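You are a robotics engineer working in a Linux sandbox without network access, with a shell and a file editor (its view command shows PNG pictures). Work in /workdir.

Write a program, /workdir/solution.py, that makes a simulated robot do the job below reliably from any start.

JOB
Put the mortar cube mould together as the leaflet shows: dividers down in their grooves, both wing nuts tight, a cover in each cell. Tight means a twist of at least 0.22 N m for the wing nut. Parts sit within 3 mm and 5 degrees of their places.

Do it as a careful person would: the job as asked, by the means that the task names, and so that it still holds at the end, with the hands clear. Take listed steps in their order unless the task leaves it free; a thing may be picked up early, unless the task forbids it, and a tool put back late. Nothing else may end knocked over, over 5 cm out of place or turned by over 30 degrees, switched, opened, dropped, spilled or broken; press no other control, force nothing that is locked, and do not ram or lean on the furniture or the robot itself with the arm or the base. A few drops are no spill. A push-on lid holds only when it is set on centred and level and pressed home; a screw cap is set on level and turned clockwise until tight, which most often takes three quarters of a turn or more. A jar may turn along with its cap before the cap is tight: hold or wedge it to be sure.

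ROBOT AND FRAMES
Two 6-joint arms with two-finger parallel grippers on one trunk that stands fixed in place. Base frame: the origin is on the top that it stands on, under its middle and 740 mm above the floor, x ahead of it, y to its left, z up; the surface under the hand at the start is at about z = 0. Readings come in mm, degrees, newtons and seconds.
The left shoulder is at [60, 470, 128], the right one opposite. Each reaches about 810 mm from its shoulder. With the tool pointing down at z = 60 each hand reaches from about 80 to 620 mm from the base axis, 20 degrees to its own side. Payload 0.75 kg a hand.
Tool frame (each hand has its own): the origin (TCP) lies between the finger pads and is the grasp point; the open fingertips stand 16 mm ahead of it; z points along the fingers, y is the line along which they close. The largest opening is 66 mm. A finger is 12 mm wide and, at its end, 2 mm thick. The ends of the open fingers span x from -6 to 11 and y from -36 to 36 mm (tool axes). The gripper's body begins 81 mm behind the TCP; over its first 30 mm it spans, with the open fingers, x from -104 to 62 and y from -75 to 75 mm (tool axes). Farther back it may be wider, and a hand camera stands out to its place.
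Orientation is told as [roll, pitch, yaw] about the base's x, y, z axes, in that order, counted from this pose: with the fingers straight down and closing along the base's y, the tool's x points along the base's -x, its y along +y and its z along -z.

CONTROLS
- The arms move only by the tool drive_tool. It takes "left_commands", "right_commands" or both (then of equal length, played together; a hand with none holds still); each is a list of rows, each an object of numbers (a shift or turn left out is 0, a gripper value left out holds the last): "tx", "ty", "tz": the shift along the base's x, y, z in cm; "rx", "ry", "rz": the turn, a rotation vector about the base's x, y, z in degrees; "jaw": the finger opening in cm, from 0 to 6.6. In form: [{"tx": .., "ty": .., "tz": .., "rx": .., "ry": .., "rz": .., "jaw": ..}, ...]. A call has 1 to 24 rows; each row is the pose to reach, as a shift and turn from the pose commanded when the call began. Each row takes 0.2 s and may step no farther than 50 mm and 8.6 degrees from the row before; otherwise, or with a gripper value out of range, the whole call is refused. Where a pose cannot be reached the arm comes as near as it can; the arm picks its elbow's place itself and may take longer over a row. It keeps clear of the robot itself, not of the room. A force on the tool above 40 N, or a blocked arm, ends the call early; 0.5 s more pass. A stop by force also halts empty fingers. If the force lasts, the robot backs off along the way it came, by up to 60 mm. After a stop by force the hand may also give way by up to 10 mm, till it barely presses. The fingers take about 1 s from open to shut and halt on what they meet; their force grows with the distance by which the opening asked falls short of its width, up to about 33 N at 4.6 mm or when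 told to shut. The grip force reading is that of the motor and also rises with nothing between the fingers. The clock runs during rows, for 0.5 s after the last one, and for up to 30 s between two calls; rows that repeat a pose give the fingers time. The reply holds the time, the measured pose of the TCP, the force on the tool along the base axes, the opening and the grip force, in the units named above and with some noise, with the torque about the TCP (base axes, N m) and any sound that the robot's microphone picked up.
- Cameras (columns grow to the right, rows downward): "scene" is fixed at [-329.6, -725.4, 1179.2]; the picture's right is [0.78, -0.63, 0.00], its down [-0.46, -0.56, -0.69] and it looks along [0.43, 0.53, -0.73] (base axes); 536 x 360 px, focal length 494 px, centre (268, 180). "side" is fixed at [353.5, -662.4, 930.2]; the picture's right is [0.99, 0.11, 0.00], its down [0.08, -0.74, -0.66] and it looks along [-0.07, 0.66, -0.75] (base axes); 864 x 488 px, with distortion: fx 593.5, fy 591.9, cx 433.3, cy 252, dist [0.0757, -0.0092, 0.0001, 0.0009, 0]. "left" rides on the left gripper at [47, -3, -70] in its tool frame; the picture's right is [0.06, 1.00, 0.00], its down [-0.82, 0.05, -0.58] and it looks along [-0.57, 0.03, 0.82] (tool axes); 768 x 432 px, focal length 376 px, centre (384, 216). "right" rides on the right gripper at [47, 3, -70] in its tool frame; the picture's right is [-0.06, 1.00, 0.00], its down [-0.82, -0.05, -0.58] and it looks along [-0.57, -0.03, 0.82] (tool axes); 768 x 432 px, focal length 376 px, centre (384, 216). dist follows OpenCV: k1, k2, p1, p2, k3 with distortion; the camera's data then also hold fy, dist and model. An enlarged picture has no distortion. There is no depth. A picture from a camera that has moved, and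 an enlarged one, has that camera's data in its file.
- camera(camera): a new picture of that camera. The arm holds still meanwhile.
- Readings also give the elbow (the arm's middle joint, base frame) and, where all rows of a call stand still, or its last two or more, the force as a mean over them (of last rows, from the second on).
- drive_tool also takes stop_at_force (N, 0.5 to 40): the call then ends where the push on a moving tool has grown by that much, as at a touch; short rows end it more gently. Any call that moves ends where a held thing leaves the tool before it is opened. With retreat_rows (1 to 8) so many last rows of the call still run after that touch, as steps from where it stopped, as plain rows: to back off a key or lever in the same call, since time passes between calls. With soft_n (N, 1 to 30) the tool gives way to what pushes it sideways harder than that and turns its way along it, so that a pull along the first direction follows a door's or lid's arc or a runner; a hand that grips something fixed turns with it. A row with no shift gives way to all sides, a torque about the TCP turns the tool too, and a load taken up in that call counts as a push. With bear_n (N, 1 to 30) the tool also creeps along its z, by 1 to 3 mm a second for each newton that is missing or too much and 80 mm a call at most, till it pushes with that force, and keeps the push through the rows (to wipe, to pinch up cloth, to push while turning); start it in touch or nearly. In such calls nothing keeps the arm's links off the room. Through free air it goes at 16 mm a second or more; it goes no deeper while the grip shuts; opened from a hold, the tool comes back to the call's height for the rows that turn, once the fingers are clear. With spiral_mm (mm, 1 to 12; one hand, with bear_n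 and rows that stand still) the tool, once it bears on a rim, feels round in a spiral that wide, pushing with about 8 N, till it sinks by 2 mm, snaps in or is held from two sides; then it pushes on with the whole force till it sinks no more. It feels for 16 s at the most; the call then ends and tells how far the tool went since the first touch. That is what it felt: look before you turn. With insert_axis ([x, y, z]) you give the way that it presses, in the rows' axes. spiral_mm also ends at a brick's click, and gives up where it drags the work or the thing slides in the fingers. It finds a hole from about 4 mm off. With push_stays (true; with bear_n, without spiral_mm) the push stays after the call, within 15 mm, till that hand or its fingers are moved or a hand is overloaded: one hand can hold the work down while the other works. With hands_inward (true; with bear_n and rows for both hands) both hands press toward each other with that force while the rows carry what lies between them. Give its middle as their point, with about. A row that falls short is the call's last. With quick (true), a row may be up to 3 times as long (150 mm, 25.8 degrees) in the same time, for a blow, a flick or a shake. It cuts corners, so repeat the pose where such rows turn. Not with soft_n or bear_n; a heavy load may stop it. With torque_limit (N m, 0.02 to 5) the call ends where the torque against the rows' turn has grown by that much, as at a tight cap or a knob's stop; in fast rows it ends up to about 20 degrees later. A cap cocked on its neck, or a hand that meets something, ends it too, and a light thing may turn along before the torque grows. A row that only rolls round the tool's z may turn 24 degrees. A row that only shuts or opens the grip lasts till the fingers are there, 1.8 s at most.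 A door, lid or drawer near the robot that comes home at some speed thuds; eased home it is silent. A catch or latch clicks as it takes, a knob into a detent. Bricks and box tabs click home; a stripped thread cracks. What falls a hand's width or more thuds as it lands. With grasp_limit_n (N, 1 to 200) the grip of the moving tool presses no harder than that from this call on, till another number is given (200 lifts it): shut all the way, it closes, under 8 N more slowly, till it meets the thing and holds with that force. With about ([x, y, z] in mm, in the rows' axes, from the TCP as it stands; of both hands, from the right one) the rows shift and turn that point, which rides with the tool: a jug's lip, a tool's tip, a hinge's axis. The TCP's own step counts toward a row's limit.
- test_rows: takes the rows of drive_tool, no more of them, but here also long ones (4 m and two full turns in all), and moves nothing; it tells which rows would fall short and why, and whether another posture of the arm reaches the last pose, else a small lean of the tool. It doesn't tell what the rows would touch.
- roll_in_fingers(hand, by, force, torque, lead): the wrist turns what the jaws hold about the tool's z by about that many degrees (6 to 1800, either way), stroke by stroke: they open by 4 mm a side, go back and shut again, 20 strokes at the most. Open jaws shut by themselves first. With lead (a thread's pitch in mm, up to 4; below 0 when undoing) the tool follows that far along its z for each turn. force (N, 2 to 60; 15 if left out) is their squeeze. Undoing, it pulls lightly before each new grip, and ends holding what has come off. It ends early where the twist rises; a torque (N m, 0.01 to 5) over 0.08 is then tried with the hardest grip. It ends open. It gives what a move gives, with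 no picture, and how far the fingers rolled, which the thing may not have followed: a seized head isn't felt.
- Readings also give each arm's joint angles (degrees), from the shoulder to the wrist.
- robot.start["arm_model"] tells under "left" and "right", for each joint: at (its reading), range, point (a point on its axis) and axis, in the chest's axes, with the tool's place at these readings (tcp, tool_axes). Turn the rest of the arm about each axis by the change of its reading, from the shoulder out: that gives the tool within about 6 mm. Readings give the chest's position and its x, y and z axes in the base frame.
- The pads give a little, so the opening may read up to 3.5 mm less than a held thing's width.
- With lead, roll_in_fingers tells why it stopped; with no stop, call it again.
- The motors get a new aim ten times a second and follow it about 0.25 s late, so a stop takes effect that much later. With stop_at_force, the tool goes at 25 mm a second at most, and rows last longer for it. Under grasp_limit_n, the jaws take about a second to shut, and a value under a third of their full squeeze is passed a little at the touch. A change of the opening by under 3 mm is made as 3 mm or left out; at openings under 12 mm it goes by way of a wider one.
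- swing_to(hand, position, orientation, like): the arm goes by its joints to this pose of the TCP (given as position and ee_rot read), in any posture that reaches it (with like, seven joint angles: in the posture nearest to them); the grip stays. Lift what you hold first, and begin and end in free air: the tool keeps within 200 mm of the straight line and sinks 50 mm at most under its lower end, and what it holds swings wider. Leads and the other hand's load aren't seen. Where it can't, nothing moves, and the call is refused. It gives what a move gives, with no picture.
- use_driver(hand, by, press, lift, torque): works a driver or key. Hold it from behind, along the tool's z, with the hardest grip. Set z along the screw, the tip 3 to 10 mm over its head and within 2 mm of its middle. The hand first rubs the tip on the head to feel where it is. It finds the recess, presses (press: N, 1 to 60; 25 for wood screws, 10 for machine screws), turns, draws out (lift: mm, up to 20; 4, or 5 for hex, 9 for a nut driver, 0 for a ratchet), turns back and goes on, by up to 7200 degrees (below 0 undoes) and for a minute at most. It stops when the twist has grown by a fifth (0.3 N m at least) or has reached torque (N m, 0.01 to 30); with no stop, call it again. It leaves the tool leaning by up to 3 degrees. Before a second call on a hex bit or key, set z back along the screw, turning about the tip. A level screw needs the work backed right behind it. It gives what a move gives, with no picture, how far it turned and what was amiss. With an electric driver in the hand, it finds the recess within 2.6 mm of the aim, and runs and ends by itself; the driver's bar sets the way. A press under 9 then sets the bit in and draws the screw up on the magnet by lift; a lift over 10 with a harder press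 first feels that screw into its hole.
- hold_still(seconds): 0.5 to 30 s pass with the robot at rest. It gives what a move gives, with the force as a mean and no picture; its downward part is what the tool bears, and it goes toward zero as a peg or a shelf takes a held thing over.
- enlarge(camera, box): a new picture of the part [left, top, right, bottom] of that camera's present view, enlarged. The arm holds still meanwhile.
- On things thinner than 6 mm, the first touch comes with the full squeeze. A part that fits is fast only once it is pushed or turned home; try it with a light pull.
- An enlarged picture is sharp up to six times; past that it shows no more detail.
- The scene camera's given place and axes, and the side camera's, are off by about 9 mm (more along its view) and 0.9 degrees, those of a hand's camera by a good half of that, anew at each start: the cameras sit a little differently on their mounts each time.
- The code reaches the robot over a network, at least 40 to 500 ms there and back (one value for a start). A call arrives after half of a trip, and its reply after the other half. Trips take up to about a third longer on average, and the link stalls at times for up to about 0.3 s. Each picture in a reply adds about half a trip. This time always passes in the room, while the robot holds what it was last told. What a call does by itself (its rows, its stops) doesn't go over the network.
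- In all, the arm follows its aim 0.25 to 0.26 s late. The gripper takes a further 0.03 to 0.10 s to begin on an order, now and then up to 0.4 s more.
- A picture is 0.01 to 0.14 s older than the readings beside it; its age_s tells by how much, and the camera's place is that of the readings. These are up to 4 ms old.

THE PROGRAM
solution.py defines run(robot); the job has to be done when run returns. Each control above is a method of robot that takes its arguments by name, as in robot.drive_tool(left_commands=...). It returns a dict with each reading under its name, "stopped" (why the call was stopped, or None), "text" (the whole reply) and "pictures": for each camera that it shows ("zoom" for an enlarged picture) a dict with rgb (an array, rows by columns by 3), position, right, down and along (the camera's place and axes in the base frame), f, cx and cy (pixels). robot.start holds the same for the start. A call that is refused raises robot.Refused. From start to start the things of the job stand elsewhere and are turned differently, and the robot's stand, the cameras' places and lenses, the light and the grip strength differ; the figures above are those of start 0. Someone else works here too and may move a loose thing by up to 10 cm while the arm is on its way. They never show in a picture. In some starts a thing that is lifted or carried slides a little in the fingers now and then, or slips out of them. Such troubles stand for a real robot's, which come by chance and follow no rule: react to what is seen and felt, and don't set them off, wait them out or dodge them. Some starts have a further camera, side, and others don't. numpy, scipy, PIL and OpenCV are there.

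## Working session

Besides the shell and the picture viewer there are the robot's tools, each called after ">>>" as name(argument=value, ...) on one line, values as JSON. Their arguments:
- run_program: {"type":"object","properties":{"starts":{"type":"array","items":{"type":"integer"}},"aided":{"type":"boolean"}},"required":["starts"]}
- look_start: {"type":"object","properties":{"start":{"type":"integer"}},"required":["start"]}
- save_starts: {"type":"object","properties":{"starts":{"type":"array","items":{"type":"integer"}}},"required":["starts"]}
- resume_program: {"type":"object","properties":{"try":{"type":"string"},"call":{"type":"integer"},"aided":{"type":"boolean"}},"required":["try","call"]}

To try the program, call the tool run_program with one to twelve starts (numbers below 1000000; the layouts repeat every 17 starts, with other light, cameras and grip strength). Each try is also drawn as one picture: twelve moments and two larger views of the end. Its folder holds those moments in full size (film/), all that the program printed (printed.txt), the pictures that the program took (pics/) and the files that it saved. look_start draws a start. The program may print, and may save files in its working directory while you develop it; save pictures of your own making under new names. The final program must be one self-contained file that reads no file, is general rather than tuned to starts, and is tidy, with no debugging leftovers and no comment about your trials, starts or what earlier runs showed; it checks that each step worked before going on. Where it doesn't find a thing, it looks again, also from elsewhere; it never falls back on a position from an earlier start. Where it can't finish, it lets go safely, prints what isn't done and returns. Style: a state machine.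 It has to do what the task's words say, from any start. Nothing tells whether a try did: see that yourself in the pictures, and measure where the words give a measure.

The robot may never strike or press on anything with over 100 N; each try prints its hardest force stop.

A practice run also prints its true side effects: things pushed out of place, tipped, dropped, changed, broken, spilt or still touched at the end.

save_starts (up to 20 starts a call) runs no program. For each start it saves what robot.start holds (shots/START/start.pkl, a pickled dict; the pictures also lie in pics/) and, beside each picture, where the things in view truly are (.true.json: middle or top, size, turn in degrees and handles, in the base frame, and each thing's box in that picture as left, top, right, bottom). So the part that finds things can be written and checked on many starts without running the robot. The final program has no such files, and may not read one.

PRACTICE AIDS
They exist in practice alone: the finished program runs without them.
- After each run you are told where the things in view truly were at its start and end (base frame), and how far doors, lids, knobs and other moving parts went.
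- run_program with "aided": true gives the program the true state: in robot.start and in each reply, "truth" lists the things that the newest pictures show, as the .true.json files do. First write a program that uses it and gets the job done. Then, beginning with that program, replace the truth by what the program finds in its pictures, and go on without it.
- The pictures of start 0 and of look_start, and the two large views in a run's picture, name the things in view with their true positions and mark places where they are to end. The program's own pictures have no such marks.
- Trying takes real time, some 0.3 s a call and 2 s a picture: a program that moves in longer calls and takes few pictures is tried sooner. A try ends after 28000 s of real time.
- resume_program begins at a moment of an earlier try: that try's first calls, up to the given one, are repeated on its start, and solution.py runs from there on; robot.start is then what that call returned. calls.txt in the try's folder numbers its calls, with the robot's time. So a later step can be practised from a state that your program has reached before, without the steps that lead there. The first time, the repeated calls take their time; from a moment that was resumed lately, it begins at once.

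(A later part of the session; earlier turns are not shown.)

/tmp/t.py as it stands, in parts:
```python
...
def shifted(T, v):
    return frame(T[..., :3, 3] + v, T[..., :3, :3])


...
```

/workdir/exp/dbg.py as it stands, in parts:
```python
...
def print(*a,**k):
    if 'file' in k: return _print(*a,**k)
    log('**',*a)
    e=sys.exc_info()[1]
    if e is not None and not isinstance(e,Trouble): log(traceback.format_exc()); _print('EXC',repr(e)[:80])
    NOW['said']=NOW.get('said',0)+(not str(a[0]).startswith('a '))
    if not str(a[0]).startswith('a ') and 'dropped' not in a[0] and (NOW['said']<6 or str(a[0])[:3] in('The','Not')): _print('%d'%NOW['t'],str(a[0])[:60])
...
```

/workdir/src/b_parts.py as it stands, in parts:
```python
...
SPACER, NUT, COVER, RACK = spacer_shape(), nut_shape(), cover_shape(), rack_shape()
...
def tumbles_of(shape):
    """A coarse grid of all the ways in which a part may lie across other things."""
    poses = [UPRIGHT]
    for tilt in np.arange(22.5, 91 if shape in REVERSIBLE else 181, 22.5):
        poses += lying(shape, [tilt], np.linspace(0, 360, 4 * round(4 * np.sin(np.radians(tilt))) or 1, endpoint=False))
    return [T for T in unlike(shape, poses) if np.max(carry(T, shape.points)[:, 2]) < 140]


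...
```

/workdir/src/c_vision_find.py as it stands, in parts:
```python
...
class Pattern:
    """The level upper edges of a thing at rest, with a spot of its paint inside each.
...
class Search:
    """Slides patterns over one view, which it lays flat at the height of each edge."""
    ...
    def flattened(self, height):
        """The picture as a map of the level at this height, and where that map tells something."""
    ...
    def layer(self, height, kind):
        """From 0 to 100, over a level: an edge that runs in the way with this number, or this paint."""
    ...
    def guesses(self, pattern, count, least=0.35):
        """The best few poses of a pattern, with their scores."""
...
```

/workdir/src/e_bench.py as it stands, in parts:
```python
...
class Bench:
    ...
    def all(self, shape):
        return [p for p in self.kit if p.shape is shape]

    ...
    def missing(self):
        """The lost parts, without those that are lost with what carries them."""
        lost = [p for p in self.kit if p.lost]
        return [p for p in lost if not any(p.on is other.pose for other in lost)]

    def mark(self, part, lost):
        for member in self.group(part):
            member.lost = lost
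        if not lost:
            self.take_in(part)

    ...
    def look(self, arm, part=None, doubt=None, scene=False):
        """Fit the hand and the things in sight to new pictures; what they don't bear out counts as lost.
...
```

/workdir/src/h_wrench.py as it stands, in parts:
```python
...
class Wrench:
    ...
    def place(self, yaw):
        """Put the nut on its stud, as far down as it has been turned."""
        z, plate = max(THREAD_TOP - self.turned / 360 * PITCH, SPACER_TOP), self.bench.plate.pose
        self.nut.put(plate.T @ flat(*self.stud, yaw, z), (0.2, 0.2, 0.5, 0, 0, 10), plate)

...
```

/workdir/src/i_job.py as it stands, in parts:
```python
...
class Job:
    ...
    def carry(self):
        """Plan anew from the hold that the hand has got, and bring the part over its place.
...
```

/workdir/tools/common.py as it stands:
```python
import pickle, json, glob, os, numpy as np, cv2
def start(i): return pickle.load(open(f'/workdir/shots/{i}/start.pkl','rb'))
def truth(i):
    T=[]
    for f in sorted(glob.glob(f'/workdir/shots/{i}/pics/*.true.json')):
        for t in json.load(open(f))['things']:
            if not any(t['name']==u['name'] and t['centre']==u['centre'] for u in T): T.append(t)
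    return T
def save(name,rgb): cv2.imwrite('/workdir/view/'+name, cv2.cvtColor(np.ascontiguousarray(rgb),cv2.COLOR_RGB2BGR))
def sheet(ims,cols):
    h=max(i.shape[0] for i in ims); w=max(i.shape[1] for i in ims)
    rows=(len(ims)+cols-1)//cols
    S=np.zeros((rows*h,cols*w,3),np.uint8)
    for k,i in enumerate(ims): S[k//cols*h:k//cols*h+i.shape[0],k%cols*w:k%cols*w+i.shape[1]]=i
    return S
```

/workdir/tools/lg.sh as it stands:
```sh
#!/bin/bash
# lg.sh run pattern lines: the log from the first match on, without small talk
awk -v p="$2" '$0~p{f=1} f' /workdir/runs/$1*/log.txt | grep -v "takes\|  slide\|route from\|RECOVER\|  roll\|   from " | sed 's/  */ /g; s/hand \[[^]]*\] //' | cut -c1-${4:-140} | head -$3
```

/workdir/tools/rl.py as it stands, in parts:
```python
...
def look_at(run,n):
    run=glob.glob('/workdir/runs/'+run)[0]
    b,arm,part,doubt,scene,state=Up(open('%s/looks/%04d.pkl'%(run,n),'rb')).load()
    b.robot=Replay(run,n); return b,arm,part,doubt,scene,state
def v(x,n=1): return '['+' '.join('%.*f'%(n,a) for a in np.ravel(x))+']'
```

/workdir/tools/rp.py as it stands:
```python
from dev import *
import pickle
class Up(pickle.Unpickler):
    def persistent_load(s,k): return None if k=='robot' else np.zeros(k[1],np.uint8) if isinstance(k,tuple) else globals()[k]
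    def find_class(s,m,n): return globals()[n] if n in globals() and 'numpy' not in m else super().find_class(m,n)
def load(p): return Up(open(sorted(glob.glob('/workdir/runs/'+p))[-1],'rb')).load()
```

```bash
cd /workdir && tools/lg.sh 063_start219 "SURVEY" 32 230; echo ...; tools/lg.sh 063_start219 " 760.4 look" 200 200 | grep -v "look#\|discover.*\[\] missing" | head -30; ls runs/063_start219 | head -12; cat tools/sh.py
```

```text
 5 2.5 SURVEY
 29 21.1 discover 4.3s [('plate', '[330 121 0]'), ('cover', '[372 576 0]'), ('cover', '[239 534 0]'), ('rack', '[317 394 0]'), ('wall', '[456 272 0]'), ('wing nut', '[109 -83 9]'), ('wing nut', '[177 -74 9]'), ('spacer', '[197 25 
 29 21.1 scene [-6.65 -31.72 20.51 -1.01 0.17 -0.30] [0.82 6680.04]
 29 21.1 discover 1.8s [('wall', '[488 -2 0]')] missing ['collar', 'cover', 'spacer'] [519 135]
 29 21.1 scene [0.38 -6.73 -0.74 -0.17 -0.04 -0.00] [0.80 7441.71]
 29 21.1 CALIBRATE
 32 39.1 look#3 x7 l sup [0.82 3846.83] 2.6s
 32 39.1 discover 0.8s [] missing ['collar', 'cover', 'spacer'] 
 35 46.7 look#4 x1 l sup [0.84 4740.14] 0.6s
 35 46.7 discover 1.0s [('cover', '[181 420 0]')] missing ['collar', 'spacer'] 
 38 52.7 look#5 x1 l sup [0.85 4309.39] 0.4s
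 38 52.7 discover 0.6s [] missing ['collar', 'spacer'] 
 41 58.9 look#6 x1 l sup [0.86 2621.85] 0.3s
 41 58.9 discover 0.7s [] missing ['collar', 'spacer'] 
 45 66.8 look#7 x1 l sup [0.84 3925.68] 0.4s
 45 66.8 discover 0.7s [] missing ['collar', 'spacer'] 
 50 78.6 look#8 x1 l sup [0.79 2376.86] 0.3s
 50 78.6 discover 0.7s [] missing ['collar', 'spacer'] 
 53 83.6 look#9 x1 l sup [0.85 3453.92] 0.4s
 53 83.6 discover 0.7s [] missing ['collar', 'spacer'] 
 56 90.5 scene [2.65 17.34 2.81 0.52 -0.07 -0.37] [0.76 12079.96]
 56 90.5 CALIBRATE
 62 110.3 look#10 x6 r sup [0.78 5720.04] 3.5s
 62 110.3 discover 0.6s [] missing ['collar', 'spacer'] 
 67 124.3 look#11 x6 r sup [0.68 2279.08] 1.2s
 67 124.3 discover 0.8s [('collar', '[333 -182 0]')] missing ['spacer'] 
 70 130.6 look#12 x6 r sup [0.78 3952.82] 1.6s
 70 130.6 discover 0.1s [] missing ['spacer'] 
 73 137.1 look#13 x6 r sup [0.76 4035.43] 2.2s
 73 137.1 discover 0.1s [] missing ['spacer'] 
 76 143.5 look#14 x3 r sup [0.67 2878.92] 0.7s
 76 143.5 LOST wall [491 -18 0] [0.07 522.51]
...
001_far.jpg
002_far.jpg
003_calibrate.jpg
004_calibrate.jpg
005_calibrate.jpg
006_calibrate.jpg
007_calibrate.jpg
008_calibrate.jpg
009_calibrate.jpg
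010_calibrate.jpg
011_calibrate.jpg
012_calibrate.jpg
import sys,glob,cv2,numpy as np
from common import sheet
run=sys.argv[1]; cols=int(sys.argv[2]); W=int(sys.argv[3]); ims=[]
for n in sys.argv[4:]:
    f=sorted(glob.glob('/workdir/runs/%s*/%03d_*.jpg'%(run,int(n))))[0]; im=cv2.imread(f); im=cv2.resize(im,(W,int(W*im.shape[0]/im.shape[1])),interpolation=cv2.INTER_AREA)
    cv2.putText(im,f.split('/')[-1][:-4],(4,16),0,.55,(0,255,255),1); ims.append(im)
cv2.imwrite('/workdir/view/a.png',sheet(ims,cols))
```

```bash
cd /workdir/tools && python sh.py 063_start219 2 800 1 2 121 122; grep -n "rummage\|discover.*divider', '\[\|BACK\|LOST" ../runs/063_start219/log.txt | tail -22 | cut -c1-160
```

```text
32:  76  143.5    LOST wall [491 -18 0] [0.07 522.51]
92: 174  323.2    LOST wing nut [115 -80 9] [0.23 96.17]
95: 179  333.1    LOST spacer [478 -60 0] [0.21 153.94]
122: 213  386.9    BACK spacer [478 -60 0] [0.85 151.40]
270: 379  601.1   rummage divider [311 406 107] none 7s 
273: 383  614.5   rummage divider [311 406 107] none 8s 
276: 388  632.3   rummage divider [311 406 107] none 7s 
325: 500  892.0   rummage divider [311 406 107] none 7s 
328: 504  905.2   rummage divider [311 406 107] none 7s 
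331: 509  922.1   rummage divider [311 406 107] none 7s 
380: 620 1180.1   rummage divider [311 406 107] none 7s 
383: 624 1192.8   rummage divider [311 406 107] none 8s 
386: 629 1210.4   rummage divider [311 406 107] none 7s 
435: 739 1468.7   rummage divider [311 406 107] none 7s 
438: 743 1482.2   rummage divider [311 406 107] none 8s 
441: 748 1499.5   rummage divider [311 406 107] none 7s 
490: 859 1758.3   rummage divider [311 406 107] none 7s 
493: 863 1771.4   rummage divider [311 406 107] none 8s 
496: 868 1789.0   rummage divider [311 406 107] none 7s 
```

View /workdir/view/a.png

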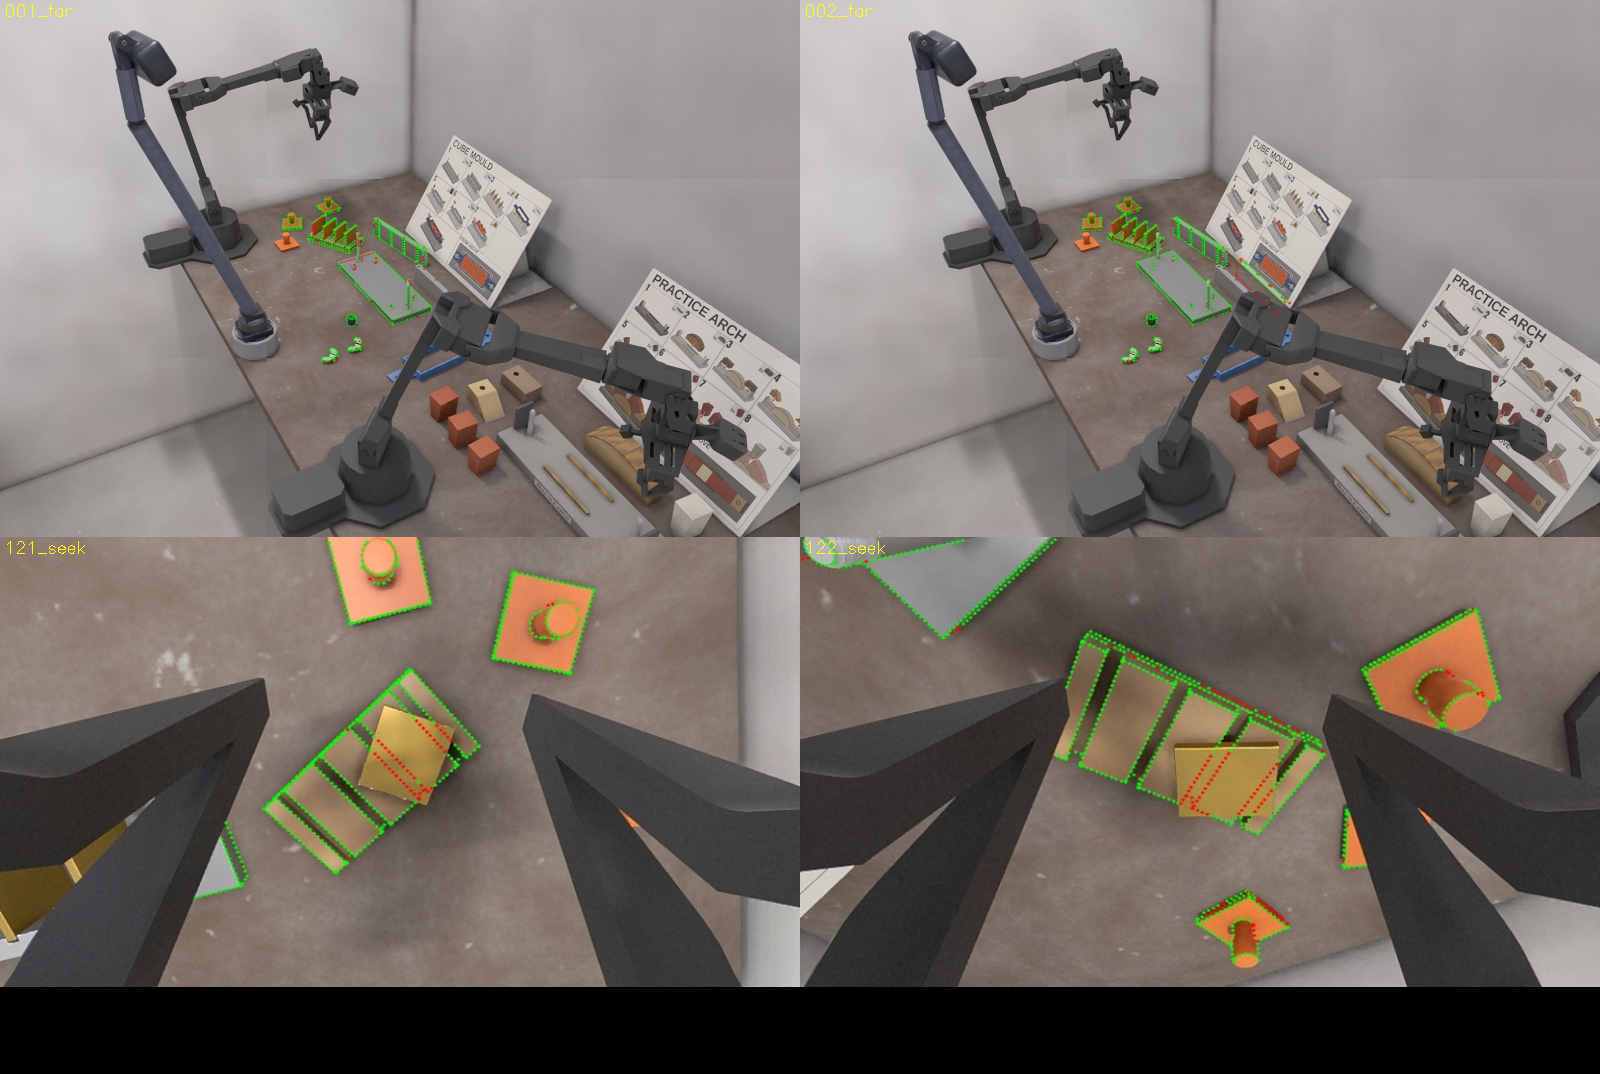

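```bash
cd /workdir/tools && cat t36.py; cat common.py | head -60; cat ../src/c_vision_find.py
```

```text
# replay of a seek look with rummage: t36.py run n...
from rl import *
from common import sheet
run=sys.argv[1]; ims=[]
for n in map(int,sys.argv[2:]):
    b,arm,part,doubt,scene,state=look_at(run,n); p=[p for p in b.missing() if p.handled][0]
    view=b.look(arm,part,doubt); place=(getattr(p,'falls',[])+[p.middle])[0]; b.mark(p,True)
    _f=Fit.__init__; R=[]
    def f(self,views,*a,**k):
        B=views[0].bodies[0]; _f(self,views,*a,**k); R.append((self,views,B,self.support(),self.weakest([B]),len(R)))
    Fit.__init__=f; t0=time.time(); b.rummage(view,p,place); Fit.__init__=_f; print(n,p.shape.name,'from',v(place,0),'lost',p.lost,v(p.middle),v(p.T[2,:3],2),'%.0fs'%(time.time()-t0))
    R.sort(key=lambda r:-(r[3][0]-.5)*r[3][1])
    for fit,views,B,s,w,k in R[:3]: print('  #%d'%k,v(B.middle,0),v(B.T[2,:3],2),v([*s,w],2))
    fit,views,B=R[0][:3]
    ims+=[cv2.resize(draw(fit,x)[...,::-1],(640,375)) for x in views]
cv2.imwrite('../view/a.png',sheet(ims,2))
import pickle, json, glob, os, numpy as np, cv2
def start(i): return pickle.load(open(f'/workdir/shots/{i}/start.pkl','rb'))
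def truth(i):
    T=[]
    for f in sorted(glob.glob(f'/workdir/shots/{i}/pics/*.true.json')):
        for t in json.load(open(f))['things']:
            if not any(t['name']==u['name'] and t['centre']==u['centre'] for u in T): T.append(t)
    return T
def save(name,rgb): cv2.imwrite('/workdir/view/'+name, cv2.cvtColor(np.ascontiguousarray(rgb),cv2.COLOR_RGB2BGR))
def sheet(ims,cols):
    h=max(i.shape[0] for i in ims); w=max(i.shape[1] for i in ims)
    rows=(len(ims)+cols-1)//cols
    S=np.zeros((rows*h,cols*w,3),np.uint8)
    for k,i in enumerate(ims): S[k//cols*h:k//cols*h+i.shape[0],k%cols*w:k%cols*w+i.shape[1]]=i
    return S

# ---------------------------------------------------------------- finding things in a picture


class Pattern:
    """The level upper edges of a thing at rest, with a spot of its paint inside each.

    Its members are shapes with their poses; it looks the same after a turn by period degrees.
    """

    MARKS = 70

    def __init__(self, members, period):
        self.members, marks = members, []
        for shape, T in members:
            s = shape.samples @ T[:3, :3].T
            s[:, 0] += T[:3, 3]
            for face in (0, 1):
                upper = s[(s[:, 2 + face, 2] > 0.4) & (np.abs(s[:, 1, 2]) < 0.4)]
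                hidden = [np.any([other.hides(carry(inv(W), upper[:, 0] + Z), carry(inv(W), 5000 * (Z + side)))
                                  for other, W in members], 0) for side in (0 * Z, X, -X, Y, -Y)]
                upper = upper[np.sum(hidden, 0) + hidden[0] < 2]
                marks += [(p, np.degrees(np.arctan2(t[1], t[0])), p + 2.5 * inward, shape.paint)
                          for p, t, inward in upper[:, [0, 1, 4 + face]]]
        self.marks = [marks[k] for k in np.linspace(0, len(marks) - 1, self.MARKS).astype(int)]
        self.radius = max(norm(mark[0][:2]) for mark in self.marks)
        self.yaws = np.linspace(0, period, int(np.radians(period) * self.radius / 4) + 1, endpoint=False)


class Search:
    """Slides patterns over one view, which it lays flat at the height of each edge."""

    CELL, WAYS, UNSEEN = 2.0, 12, 30
    # From and to, relative to the table's colour: the logarithms of brightness, red by blue, and red by green.
    TOPS = {"grey": ((0.2, 9), (-0.45, -0.12), (-9, 9)), "dark": ((-9, 0.15), (-0.42, -0.14), (-9, 9)),
            "blue": ((-9, 9), (-9, -0.48), (-9, 9)), "orange": ((-9, 9), (0.4, 9), (0.24, 9)),
            "brass": ((-9, 9), (0.2, 9), (-9, 0.22)), "wood": ((-9, 9), (0.12, 0.55), (-9, 0.22)),
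            "white": ((0.4, 9), (-0.4, 0.05), (-9, 9))}

    def __init__(self, view, low, high, largest, table=None):
        """The search is for shapes up to the largest, between the corners low and high, on a table of this colour."""
        self.view, self.low, self.border = copy.copy(view), np.array(low, float), int(largest.radius / self.CELL) + 12
        self.view.screens = []
        self.size = ((np.array(high) - low) / self.CELL).astype(int) + 1
        self.filled, self.layers = np.zeros(view.size[::-1], np.uint8), {}
        for body in view.bodies + view.screens:
            self.cover(body)
        self.table = self.commonest_colour() if table is None else table

    def commonest_colour(self):
        colour, seen = (layer[self.border:-self.border, self.border:-self.border] for layer in self.flattened(0))
        return np.median(np.log(colour[seen] + 3), 0) if seen.any() else np.zeros(3)

    def cover(self, body):
        """Note in each pixel up to what height a known body hides things."""
        self.view.screens.append(body)
        for solid in body.shape.solids:
            points = carry(body.T, solid.skin(60))
            pixels, depth = self.view.project(points)
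            if np.sum(depth > 10) > 2:
                outline, top = cv2.convexHull(pixels[depth > 10].astype(np.int32)), min(points[:, 2].max() + 10, 255)
                self.filled = np.maximum(self.filled, cv2.fillConvexPoly(0 * self.filled, outline, int(top)))
        self.layers = {}

    def flattened(self, height):
        """The picture as a map of the level at this height, and where that map tells something."""
        view = self.view
        level = np.c_[X * self.CELL, Y * self.CELL, [*(self.low - self.border * self.CELL), height]]
        level[:, 2] -= view.T[:3, 3]
        H = np.c_[X * view.f, Y * view.f, [*view.centre, 1]] @ view.T[:3, :3].T @ level
        size = tuple(map(int, self.size + 2 * self.border))
        colour, free = (cv2.warpPerspective(image, H, size, flags=cv2.INTER_LINEAR | cv2.WARP_INVERSE_MAP)
                        for image in (view.level(1), np.uint8(255) * (self.filled <= min(height, 254))))
        ahead = H[2, 0] * np.arange(size[0]) + H[2, 1] * np.arange(size[1])[:, None] + H[2, 2] > 20
        return colour, cv2.erode(np.uint8(ahead & (free > 200)), np.ones((3, 3))) > 0

    def layer(self, height, kind):
        """From 0 to 100, over a level: an edge that runs in the way with this number, or this paint."""
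        height = 2 * round(height / 2)
        if height not in self.layers:
            colour, seen = self.flattened(height)
            dx, dy = (cv2.Sobel(np.sqrt(colour + 10), -1, *way, scale=0.25) for way in ((1, 0), (0, 1)))
            xx, xy, yy = (np.einsum("ijk,ijk->ij", a, b) for a, b in ((dx, dx), (dx, dy), (dy, dy)))
            r, g, b = np.moveaxis(np.log(colour + 3) - np.float32(self.table), 2, 0)
            self.layers[height] = dict(seen=seen, slopes=(xx, xy, yy), tints=((r + g + b) / 3, r - b, r - g))
        layers = self.layers[height]
        if kind not in layers:
            if kind in self.TOPS:
                like = np.prod([np.clip(np.minimum(tint - low, high - tint) / 0.1 + 0.5, 0, 1)
                                for tint, (low, high) in zip(layers["tints"], self.TOPS[kind])], 0)
            else:
                (xx, xy, yy), (c, s) = layers["slopes"], map(float, spin(Z, kind * 180 / self.WAYS)[:2, 0])
                across = (s * s * xx - 2 * s * c * xy + c * c * yy) / (xx + yy + 1e-6)
                like = np.square(np.square(np.square(across))) * (xx + yy) / (xx + yy + 0.3)
            like = cv2.dilate(np.uint8(100 * like * layers["seen"]), np.ones((3, 3)))
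            layers[kind] = np.maximum(like, np.uint8(self.UNSEEN) * ~layers["seen"]).astype(np.uint16)
        return layers[kind]

    def scores(self, pattern, yaw):
        """For every place: how well the edges agree, times how well the paint does."""
        R, (width, height) = spin(Z, yaw), self.size
        sums = np.zeros((2, height, width), np.uint16)
        for point, way, spot, paint in pattern.marks:
            for total, p, kind in zip(sums, (point, spot), (round((way + yaw) / 180 * self.WAYS) % self.WAYS, paint)):
                column, row = np.round((R @ p)[:2] / self.CELL).astype(int) + self.border
                total += self.layer(p[2], kind)[row:row + height, column:column + width]
        return cv2.blur(np.float32(sums[0]) * sums[1], (3, 3)) / (100 * pattern.MARKS) ** 2

    def guesses(self, pattern, count, least=0.35):
        """The best few poses of a pattern, with their scores."""
        peaks, chosen = [], []
        for yaw in pattern.yaws:
            scores = self.scores(pattern, yaw)
            for _ in range(4):
                _, score, _, place = cv2.minMaxLoc(scores)
                peaks.append((score, yaw, self.low + self.CELL * np.array(place)))
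                cv2.circle(scores, place, 10, 0, -1)
        for score, yaw, place in sorted(peaks, key=lambda peak: -peak[0]):
            if score > least and all(norm(place - p) > 20 or abs(wrap(yaw - a)) > 25 for _, a, p in chosen):
                chosen.append((score, yaw, place))
        return [(score, flat(*place, yaw)) for score, yaw, place in chosen[:count]]

    def finds(self, pattern, count, least):
        """Those guesses that all the edges of the thing bear out, with the weight of their evidence."""
        finds = []
        for score, T in self.guesses(pattern, count):
            pose = Pose(T, flatly(2.5, 130 / pattern.radius * (len(pattern.yaws) > 1)))
            self.view.bodies = [Body(shape, pose, W) for shape, W in pattern.members]
            fit = Fit([self.view], [pose])
            support, length = fit.support()
            if support > least and score * support ** 2 > 0.2 and fit.weakest(self.view.bodies) > 0.4:
                finds.append(((support - 0.5) * length, pose.T))
        return finds
```

```bash
cd /workdir && cat src/c_vision.py
```

```text
# ---------------------------------------------------------------- fitting shapes to pictures


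class Pose:
    """A rigid transform that a fit may change; sigma is its doubt in its own axes (mm, degrees)."""

    def __init__(self, T, sigma):
        self.expect(T, sigma)

    def expect(self, T, sigma):
        self.T, self.prior = T.copy(), T.copy()
        sigma = np.asarray(sigma, float)
        self.sigma = np.repeat(sigma, 3) if len(sigma) == 2 else sigma
        self.spread = np.diag(self.sigma ** 2)

    @property
    def doubt(self):
        return np.sqrt(np.diag(self.spread))


def flatly(shift, twist):
    """The doubt of a thing that stands on something level."""
    return np.array([shift, shift, 0, 0, 0, twist])


def chained(chain):
    T = np.eye(4)
    for link in chain:
        T = T @ (link.T if isinstance(link, Pose) else link)
    return T


class Body:
    """A shape at the end of a chain of transforms."""

    def __init__(self, shape, *chain):
        self.shape, self.chain = shape, chain

    @property
    def T(self):
        return chained(self.chain)

    @property
    def middle(self):
        return carry(self.T, self.shape.middle)

    def distance(self, other):
        return min(a.shape.distance(carry(inv(a.T) @ b.T, b.shape.skin)) for a, b in ((self, other), (other, self)))


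def paints(rgb):
    """How much each colour looks like each kind of surface, from 0 to 1."""
    r, g, b = np.moveaxis(np.asarray(rgb, np.float32) + 3, -1, 0)
    warm, yellow, blue = np.log(r / g), np.log(g / b), np.log(b / r)

    def above(value, limit, width):
        return np.clip((value - limit) / width + 0.5, 0, 1)

    return {
        "orange": above(warm, 0.36, 0.16),
        "brass": np.maximum(above(yellow, 0.55, 0.3) * above(-warm, -0.52, 0.2), above(g, 200, 40)),
        "wood": above(-blue, 0.3, 0.2) * above(-warm, -0.55, 0.2),
        "blue": above(blue, 0.3, 0.2),
        "grey": above(-np.abs(blue), -0.45, 0.2),
        "dark": above(-np.abs(blue), -0.3, 0.2) * above(-g, -130, 60),
        "white": above(-np.abs(blue), -0.45, 0.2) * above(g, 90, 40),
    }


class View:
    """One picture, the chain that leads to its camera, and what stands in it."""

    def __init__(self, picture, *chain):
        rgb = picture["rgb"]
        self.f, self.centre = picture["f"], np.array([picture["cx"], picture["cy"]]) - 0.5
        if np.any(picture.get("dist", 0)):
            lens = np.array([[self.f, 0, self.centre[0]], [0, picture.get("fy", self.f), self.centre[1]], [0, 0, 1]])
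            plain = lens.copy()
            plain[1, 1] = self.f
            rgb = cv2.undistort(rgb, lens, np.asarray(picture["dist"], float), None, plain)
        self.rgb, self.chain = rgb, chain
        self.size = np.array(rgb.shape[1::-1])
        self.bodies, self.screens = [], []
        self._levels = {}

    @property
    def T(self):
        return chained(self.chain)

    def level(self, step):
        """The picture, smoothed for reading it at steps of so many pixels."""
        if step not in self._levels:
            self._levels[step] = cv2.GaussianBlur(self.rgb.astype(np.float32), (0, 0), 0.6 * step)
        return self._levels[step]

    def project(self, points):
        local = carry(inv(self.T), points)
        depth = np.maximum(local[..., 2], 1e-3)
        return self.centre + self.f * local[..., :2] / depth[..., None], depth

    def inside(self, pixels, margin=2):
        return np.all((pixels > margin) & (pixels < self.size - 1 - margin), -1)

    def hidden(self, points, paint=None):
        """Which points lie behind something, or behind something of this paint."""
        eye, hidden = self.T[:3, 3], np.zeros(len(points), bool)
        for body in self.bodies + self.screens:
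            if paint in (None, body.shape.paint):
                back = inv(body.T)
                hidden |= body.shape.hides(carry(back, points), carry(back, eye))
        return hidden

    def read(self, pixels, step=1):
        pixels = pixels.astype(np.float32)
        return cv2.remap(self.level(step), pixels[..., 0], pixels[..., 1], cv2.INTER_LINEAR,
                         borderMode=cv2.BORDER_REPLICATE)


def camera_frame(picture):
    R = np.array([picture["right"], picture["down"], picture["along"]], float).T
    u, _, v = np.linalg.svd(R)
    return frame(picture["position"], u @ v)


class Edges:
    """The edge samples of one body that one view should show, and what it shows near them.

    A face should have its body's paint, unless it is seen so flatly that it mirrors what is around it.
    """

    PEAKS, GRAZING = 4, (0.2, 0.55)

    def __init__(self, view, body, spacing=5.0):
        self.view, self.body = view, body
        T, camera = body.T, view.T
        eye = carry(inv(T), camera[:3, 3])
        s, run = body.shape.edges_for(eye)
        ray = unit(eye - s[:, 0])
        facing = np.einsum("nkj,nj->nk", s[:, 2:4], ray)
        pixels, depth = view.project(carry(T, s[:, 0]))
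        tangent = view.project(carry(T, s[:, 0] + 0.1 * s[:, 1]))[0] - pixels
        keep = (facing.max(1) > 0.03) & (depth > 15) & view.inside(pixels) & (norm(np.cross(s[:, 1], ray), axis=1) > 0.2)
        stride = norm(np.diff(pixels, axis=0, prepend=pixels[:1]), axis=1).clip(0, spacing)
        keep &= np.diff(np.floor(np.cumsum(stride) / spacing + 1e-6), prepend=-1) > 0
        index = np.flatnonzero(keep)
        if len(index):
            lifted = s[index, 0] + 0.15 * unit(s[index, 2] + s[index, 3]) + 0.6 * ray[index]
            index = index[~view.hidden(carry(T, lifted))]
        self.index, self.local, self.run = index, s[index, 0], run[index]
        self.pixels, self.scale = pixels[index], view.f / depth[index]
        self.across = unit(np.cross(s[index, 1], ray[index])) @ T[:3, :3].T
        self.tangent = unit(tangent[index])
        self.normal = self.tangent[:, ::-1] * [-1, 1]
        reach = [np.sum((view.project(carry(T, self.local + 0.1 * s[index, k]))[0] - self.pixels) * self.normal, 1)
                 for k in (4, 5)]
        own_colour = np.interp(facing[index], self.GRAZING, (0, 0.85)).T
        self.painted = [np.max(own_colour * (side * np.array(reach) > 0), 0)[:, None] for side in (-1, 1)]

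    def __len__(self):
        return len(self.index)

    def offsets(self):
        """How far each sample has moved across its edge since it was laid out, in pixels."""
        return np.sum((self.view.project(carry(self.body.T, self.local))[0] - self.pixels) * self.normal, 1)

    def slopes(self, columns, count):
        """Change of those offsets with each free number of the poses."""
        points, camera = carry(self.body.T, self.local), self.view.T
        local = carry(inv(camera), points)
        g = np.c_[self.normal, -np.sum(self.normal * local[:, :2], 1) / local[:, 2]]
        g = (g * (self.view.f / local[:, 2:])) @ camera[:3, :3].T
        J = np.zeros((len(self), count))
        for chain, sign in ((self.body.chain, 1), (self.view.chain, -1)):
            for k, link in enumerate(chain):
                if isinstance(link, Pose) and link in columns:
                    W = chained(chain[:k + 1])
                    block = np.c_[g @ W[:3, :3], np.radians(np.cross(points - W[:3, 3], g) @ W[:3, :3])]
                    J[:, columns[link]] += sign * block[:, link.sigma > 0]
        return J

    def search(self, reach):
        """Find the colour steps within reach pixels across each sample."""
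        self.step = step = int(np.clip(2 ** np.ceil(np.log2(max(reach / 24, 1))), 1, 8))
        half = int(reach / step) + 4
        across = np.arange(-half, half + 1) * step
        line = self.pixels[:, None] + across[:, None] * self.normal[:, None]
        colour = np.mean([self.view.read(line + t * step * self.tangent[:, None], step) for t in (-1.6, 0, 1.6)], 0)
        level = np.sqrt(colour + 10)
        change = np.zeros(colour.shape[:2])
        change[:, 1:-1] = norm(level[:, 2:] - level[:, :-2], axis=2)
        change[~self.view.inside(line, 0)] = 0
        strength = change ** 2 / (change ** 2 + 0.6 ** 2)
        paint = paints(colour)[self.body.shape.paint]
        for side, painted in zip((2, -2), self.painted):
            strength *= 1 - painted * (1 - np.roll(paint, side, 1))
        left, right = np.roll(change, 1, 1), np.roll(change, -1, 1)
        strength[(change <= left) | (change < right) | (change < 0.15)] = 0
        strength[:, :2] = strength[:, -2:] = 0
        place = across + step * 0.5 * (right - left) / np.maximum(2 * change - left - right, 1e-6)
        best = np.argsort(-strength * (1 - 0.3 * np.abs(across) / across[-1]), 1)[:, :self.PEAKS]
        self.strength = np.take_along_axis(strength, best, 1)
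        self.found = np.where(self.strength > 0, np.take_along_axis(place, best, 1), 1e3)
        self.tolerance = np.hypot(0.7 * step, 0.2 * self.scale)
        shared = np.bincount(self.run)[self.run]
        self.weight = 1 / ((0.4 * step) ** 2 + shared * ((0.2 * step) ** 2 + (0.08 * self.scale) ** 2))

    def matches(self):
        """For each sample, from 0 to 1, how well the picture shows an edge where it now lies."""
        miss = (self.found - self.offsets()[:, None]) / (1.5 * self.tolerance[:, None])
        return (np.minimum(self.strength * 1.6, 1) * np.exp(-0.5 * miss ** 2)).max(1)

    def faint(self):
        """Which samples have the same paint on both sides, so that they may well not show."""
        camera, faint = self.view.T, np.ones(len(self), bool)
        for side in (-1, 1):
            beside = self.pixels + side * self.normal * (1 + self.scale[:, None])
            rays = np.c_[(beside - self.view.centre) / self.view.f, np.ones(len(self))]
            faint &= self.view.hidden(carry(camera, rays * (self.view.f / self.scale[:, None] + 80)), self.body.shape.paint)
        return faint


class Fit:
    """Moves the given poses till the edges of the views' bodies lie on the pictures' edges.

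    Each round searches less widely than the last. While the search is still wide it narrows slowly.
    """

    random = np.random.default_rng(0)

    def __init__(self, views, poses, rounds=3, spacing=5.0, reach=90):
        self.columns, self.count = {}, 0
        for pose in poses:
            free = int(np.sum(pose.sigma > 0))
            self.columns[pose] = slice(self.count, self.count + free)
            self.count += free
        self.sigma = np.concatenate([p.sigma[p.sigma > 0] for p in poses] + [[]])
        spread, done = np.diag(self.sigma ** 2), 0
        for k in range(rounds + 3):
            self.edges = [e for v in views for b in v.bodies if len(e := Edges(v, b, spacing))]
            if not self.edges:
                return
            J = [e.slopes(self.columns, self.count) for e in self.edges]
            doubts = [np.sqrt(np.einsum("ij,ij->i", j @ spread, j)) for j in J]
            for e, doubt in zip(self.edges, doubts):
                e.search(np.clip(2.5 * np.percentile(doubt, 80) + 0.6 * e.scale.mean(), 5, reach))
            wide = np.percentile(np.concatenate(doubts), 80) > 12
            if self.count:
                covariance = self._solve(np.vstack(J), np.concatenate(doubts), spread, 24 if k == 0 or wide else 6)
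                spread = (0.15 if wide else 0.02) * spread + 9 * covariance
            done += not wide
            if done == rounds:
                break
        for pose, columns in self.columns.items():
            pose.spread = np.zeros((6, 6))
            pose.spread[np.ix_(pose.sigma > 0, pose.sigma > 0)] = covariance[columns, columns]

    def _solve(self, J, doubt, spread, tries):
        found, strength, tolerance, weight = (
            np.concatenate([getattr(e, name) for e in self.edges])
            for name in ("found", "strength", "tolerance", "weight"))
        away = np.concatenate([step_between(p.prior, p.T)[p.sigma > 0] for p in self.columns])
        prior = self.sigma ** -2
        worth = 0.25 * np.sqrt(np.minimum(weight * tolerance ** 2, 1))

        def likeness(steps, width):
            miss = (found - (steps @ J.T)[..., None]) / width[:, None]
            return strength * np.exp(-0.5 * np.minimum(miss * miss, 60))

        def score(steps, width):
            return 4 * likeness(steps, width).max(-1) @ worth - 0.5 * (away + steps) ** 2 @ prior

        def improve(steps, width):
            like = likeness(steps, width)
            total = like.sum(-1)
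            aim = (like * found).sum(-1) / np.maximum(total, 1e-12)
            w = weight * (tolerance / width) ** 2 * total / (total + 0.25)
            H = np.array([(J.T * row) @ J for row in w]) + np.diag(prior)
            return np.linalg.solve(H, ((w * aim) @ J - prior * away)[..., None])[..., 0], H

        root = np.linalg.cholesky(spread + 1e-12 * np.eye(self.count))
        draws = self.random.standard_normal((12 * tries, self.count)) @ root.T
        draws = draws[np.argsort(-score(draws, np.hypot(tolerance, 0.3 * doubt)))[:tries]]
        steps = np.vstack([np.zeros(self.count), draws])
        for part in (0.5, 0.35, 0.25, 0.17, 0.11, 0.07, 0.04, 0.02):
            steps = improve(steps, np.hypot(tolerance, part * doubt))[0]
        steps = np.vstack([np.zeros(self.count), steps])
        steps = steps[np.argsort(-score(steps, 1.5 * tolerance))[:3]]
        for part in (1.5, 1.2, 1, 1, 1):
            steps, H = improve(steps, part * tolerance)
        best = np.argmax(score(steps, tolerance))
        for pose, columns in self.columns.items():
            step = np.zeros(6)
            step[pose.sigma > 0] = steps[best, columns]
            pose.T = nudge(pose.T, step)
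        return np.linalg.inv(H[best])

    def support(self, bodies=None):
        """The share of the edges, of all bodies or of these, that the pictures confirm, and their length in mm."""
        chosen = [e for e in self.edges if bodies is None or e.body in bodies]
        if not chosen:
            return 0.0, 0.0
        length, match, faint = np.concatenate([(5 / e.scale, e.matches(), e.faint()) for e in chosen], 1)
        return float(np.average(match, weights=1 - 0.7 * faint * (1 - match))), float(length.sum())

    def weakest(self, bodies):
        """That share for the edges that pin the first body along one of its axes, for the axis where it is least."""
        chosen = [e for e in self.edges if e.body in bodies]
        if not chosen:
            return 0.0
        match, faint = np.concatenate([(e.matches(), e.faint()) for e in chosen], 1)
        weights = (np.vstack([e.across for e in chosen]) @ bodies[0].T[:3, :3]).T ** 2 * (1 - 0.7 * faint * (1 - match))
        return float(np.min((weights @ match + 5 * self.support(bodies)[0]) / (weights.sum(1) + 5)))
```

```bash
cd /workdir/tools && export OMP_NUM_THREADS=1 && ls ../runs/063_start219/looks | grep -A3 "037[0-9].pkl" | tr '\n' ' '; cat rl.py; python t36.py 063_start219 377 381 386
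```

```text
0377.pkl 0377.tru 0381.pkl 0381.tru from rp import *
import json,os,re
def picture(run,n):
    calls=[int(l.split()[0]) for l in open(run+'/calls.txt') if l.split()[3] in('camera','enlarge')]
    f=sorted((f for f in glob.glob(run+'/pics/*.json') if '/000_' not in f),key=lambda f:int(f.split('/')[-1].split('_')[0]))[calls.index(n)]; p=json.load(open(f)); p['rgb']=cv2.imread(f[:-4]+'png')[...,::-1].copy(); return f.split('_')[-1][:-5],p
class Replay:
    def __init__(s,run,n): s.run,s.n=run,n
    def camera(s,**k):
        s.n+=1; name,p=picture(s.run,s.n); return {'pictures':{name:p}}
    enlarge=camera
def look_at(run,n):
    run=glob.glob('/workdir/runs/'+run)[0]
    b,arm,part,doubt,scene,state=Up(open('%s/looks/%04d.pkl'%(run,n),'rb')).load()
    b.robot=Replay(run,n); return b,arm,part,doubt,scene,state
def v(x,n=1): return '['+' '.join('%.*f'%(n,a) for a in np.ravel(x))+']'
377 divider from [311 406 107] lost True [5311.2 405.5 106.9] [-0.05 -0.07 1.00] 7s
  #54 [319 360 25] [0.68 -0.01 0.73] [0.55 469.31 0.46]
  #55 [319 360 25] [0.68 -0.00 0.74] [0.48 454.91 0.21]
  #32 [318 360 46] [0.15 -0.04 0.99] [0.43 582.42 0.42]
381 divider from [311 406 107] lost True [5311.2 405.5 106.9] [-0.05 -0.07 1.00] 8s
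  #50 [315 334 31] [0.69 0.71 -0.11] [0.42 405.62 0.26]
  #33 [313 336 43] [0.69 0.70 0.18] [0.37 426.21 0.14]
  #0 [264 372 47] [0.33 0.60 0.73] [0.38 476.14 0.29]
386 divider from [311 406 107] lost True [5311.2 405.5 106.9] [-0.05 -0.07 1.00] 8s
  #26 [348 325 -3] [0.69 0.72 -0.01] [0.70 251.27 0.39]
  #33 [349 327 -4] [0.64 0.76 -0.01] [0.69 263.20 0.38]
  #35 [356 331 -4] [0.66 0.75 0.03] [0.69 241.71 0.46]
```

```bash
cd /workdir/tools && export OMP_NUM_THREADS=1 && cat > t44.py <<'E'
from rl import *
from common import sheet
run=sys.argv[1]; n=int(sys.argv[2])
b,arm,part,doubt,scene,state=look_at(run,n); p=[p for p in b.missing() if p.handled][0]
view=b.look(arm,part,doubt); place=(getattr(p,'falls',[])+[p.middle])[0]; b.mark(p,True)
shape, view.bodies = p.shape, [p for p in b.kit if not p.lost]
known, table = view.bodies, Search(view, *b.AREA, shape).table
view.bodies = [q for q in known if q.shape is shape]
search = Search(view, place[:2] - 100, place[:2] + 100, shape, table)
G=[(score, T @ raised) for tumble in tumbles_of(shape) for height in (4, 45) for raised in [shifted(tumble, Z * height)] for score, T in search.guesses(Pattern([(shape, raised)], 360), 2, 0.1)]
G.sort(key=lambda g:-g[0]); print(len(G),v(b.all(RACK)[0].middle))
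for k,(s,T) in enumerate(G):
    if k<26 or abs(T[2,0])>.9: print(k,'%.2f'%s,v(carry(T,shape.middle),0),v(T[2,:3],2))
ims=[np.uint8(search.layer(10,k)*2.5) for k in ('brass','wood')]
c=search.flattened(10)[0]; L=search.layers[10]['tints']
cv2.imwrite('../view/a.png',cv2.resize(sheet([np.uint8(c[...,::-1])]+[np.dstack([i]*3) for i in ims]+[np.dstack([np.uint8((t*200).clip(0,255))]*3) for t in (L[1],L[2],L[1]-L[2])],3),None,fx=2,fy=2))
E
python t44.py 063_start219 377
```

```text
108 [311.2 386.5 7.8]
0 0.95 [325 360 26] [0.71 0.71 0.00]
1 0.95 [279 404 40] [0.35 -0.61 0.71]
2 0.95 [323 362 34] [0.65 -0.65 0.38]
3 0.95 [325 360 26] [0.71 -0.71 0.00]
4 0.94 [301 358 42] [0.00 0.71 0.71]
5 0.94 [301 358 40] [0.35 0.61 0.71]
6 0.94 [319 360 34] [0.65 0.65 0.38]
7 0.93 [299 358 81] [0.00 0.92 0.38]
8 0.93 [285 386 83] [0.00 0.71 0.71]
9 0.92 [309 368 67] [0.71 -0.71 0.00]
10 0.92 [301 358 79] [0.00 0.38 0.92]
11 0.92 [325 350 29] [0.00 0.00 1.00]
12 0.92 [293 370 80] [0.35 -0.85 0.38]
13 0.92 [309 368 67] [0.71 0.71 0.00]
14 0.92 [307 404 81] [0.35 -0.61 0.71]
15 0.92 [305 386 28] [0.38 0.00 0.92]
16 0.92 [323 360 36] [0.27 -0.27 0.92]
17 0.92 [305 348 80] [0.35 0.85 0.38]
18 0.92 [325 352 29] [0.00 0.00 1.00]
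19 0.92 [321 356 28] [0.38 0.00 0.92]
20 0.91 [283 382 81] [0.00 0.92 0.38]
21 0.91 [305 388 31] [0.38 0.92 0.00]
22 0.91 [299 366 40] [0.35 -0.61 0.71]
23 0.91 [303 372 72] [0.38 -0.92 0.00]
24 0.91 [315 350 72] [0.38 -0.92 0.00]
25 0.91 [317 352 40] [0.00 0.92 0.38]
59 0.88 [319 360 57] [0.92 0.00 0.38]
62 0.87 [301 414 16] [0.92 0.00 0.38]
64 0.87 [299 414 17] [0.92 0.38 0.00]
66 0.87 [303 414 7] [1.00 0.00 0.00]
68 0.87 [299 414 17] [0.92 -0.38 0.00]
70 0.87 [303 414 7] [1.00 0.00 0.00]
80 0.82 [321 360 48] [1.00 0.00 0.00]
82 0.82 [321 360 48] [1.00 0.00 0.00]
84 0.81 [299 414 16] [0.92 0.00 0.38]
90 0.78 [321 364 58] [0.92 0.38 0.00]
92 0.78 [315 362 58] [0.92 0.38 0.00]
93 0.77 [321 362 58] [0.92 -0.38 0.00]
95 0.77 [291 414 58] [0.92 -0.38 0.00]
97 0.77 [299 414 17] [0.92 -0.38 0.00]
99 0.77 [299 414 17] [0.92 0.38 0.00]
103 0.76 [291 412 57] [0.92 0.00 0.38]
```

View /workdir/view/a.png

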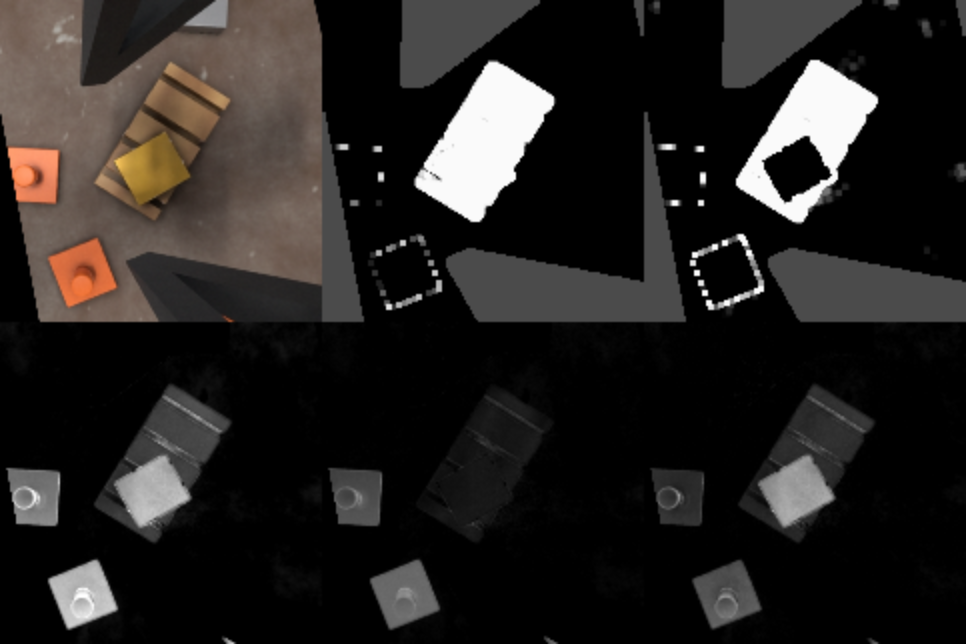

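```bash
cd /workdir && for d in runs/05[0-9]* runs/06*; do c=$(grep -c "  rummage" $d/log.txt 2>/dev/null); if [ "${c:-0}" -gt 0 ]; then echo "$(basename $d): $(grep '  rummage' $d/log.txt | head -4 | awk '{printf "%s %s %s; ", $1,$4,($8=="none")?"none":"ok"}')"; fi; done | cut -c1-150
```

```text
050_start171: 115 wall ok; 554 spacer none; 717 wing ok; 781 wing ok; 
051_start170: 470 spacer ok; 796 wing ok; 
051_start172: 664 wing ok; 
051_start173: 106 wall ok; 
051_start175: 113 wall ok; 471 collar ok; 
051_start177: 401 collar none; 408 collar none; 416 collar ok; 
051_start178: 116 wall ok; 654 spacer ok; 
051_start181: 431 collar ok; 547 spacer none; 551 spacer none; 556 spacer none; 
051_start182: 1100 cover none; 1104 cover none; 1111 cover none; 1258 cover none; 
051_start184: 138 wall none; 145 wall none; 153 wall none; 
056_start187: 104 wall ok; 132 wall ok; 173 wall none; 212 wall none; 
057_start192: 610 wing ok; 
061_start198: 201 divider none; 
061_start203: 660 wing ok; 
061_start205: 114 wall ok; 
061_start206: 628 wing ok; 656 wing ok; 
061_start209: 516 wing ok; 
062_start211: 109 wall ok; 260 divider none; 264 divider none; 269 divider none; 
062_start213: 129 wall ok; 286 divider none; 313 divider none; 317 divider ok; 
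062_start215: 106 wall ok; 210 divider none; 243 divider ok; 249 divider none; 
062_start217: 108 wall ok; 217 wall ok; 283 wall none; 298 wall ok; 
063_start219: 379 divider none; 383 divider none; 388 divider none; 500 divider none; 
```

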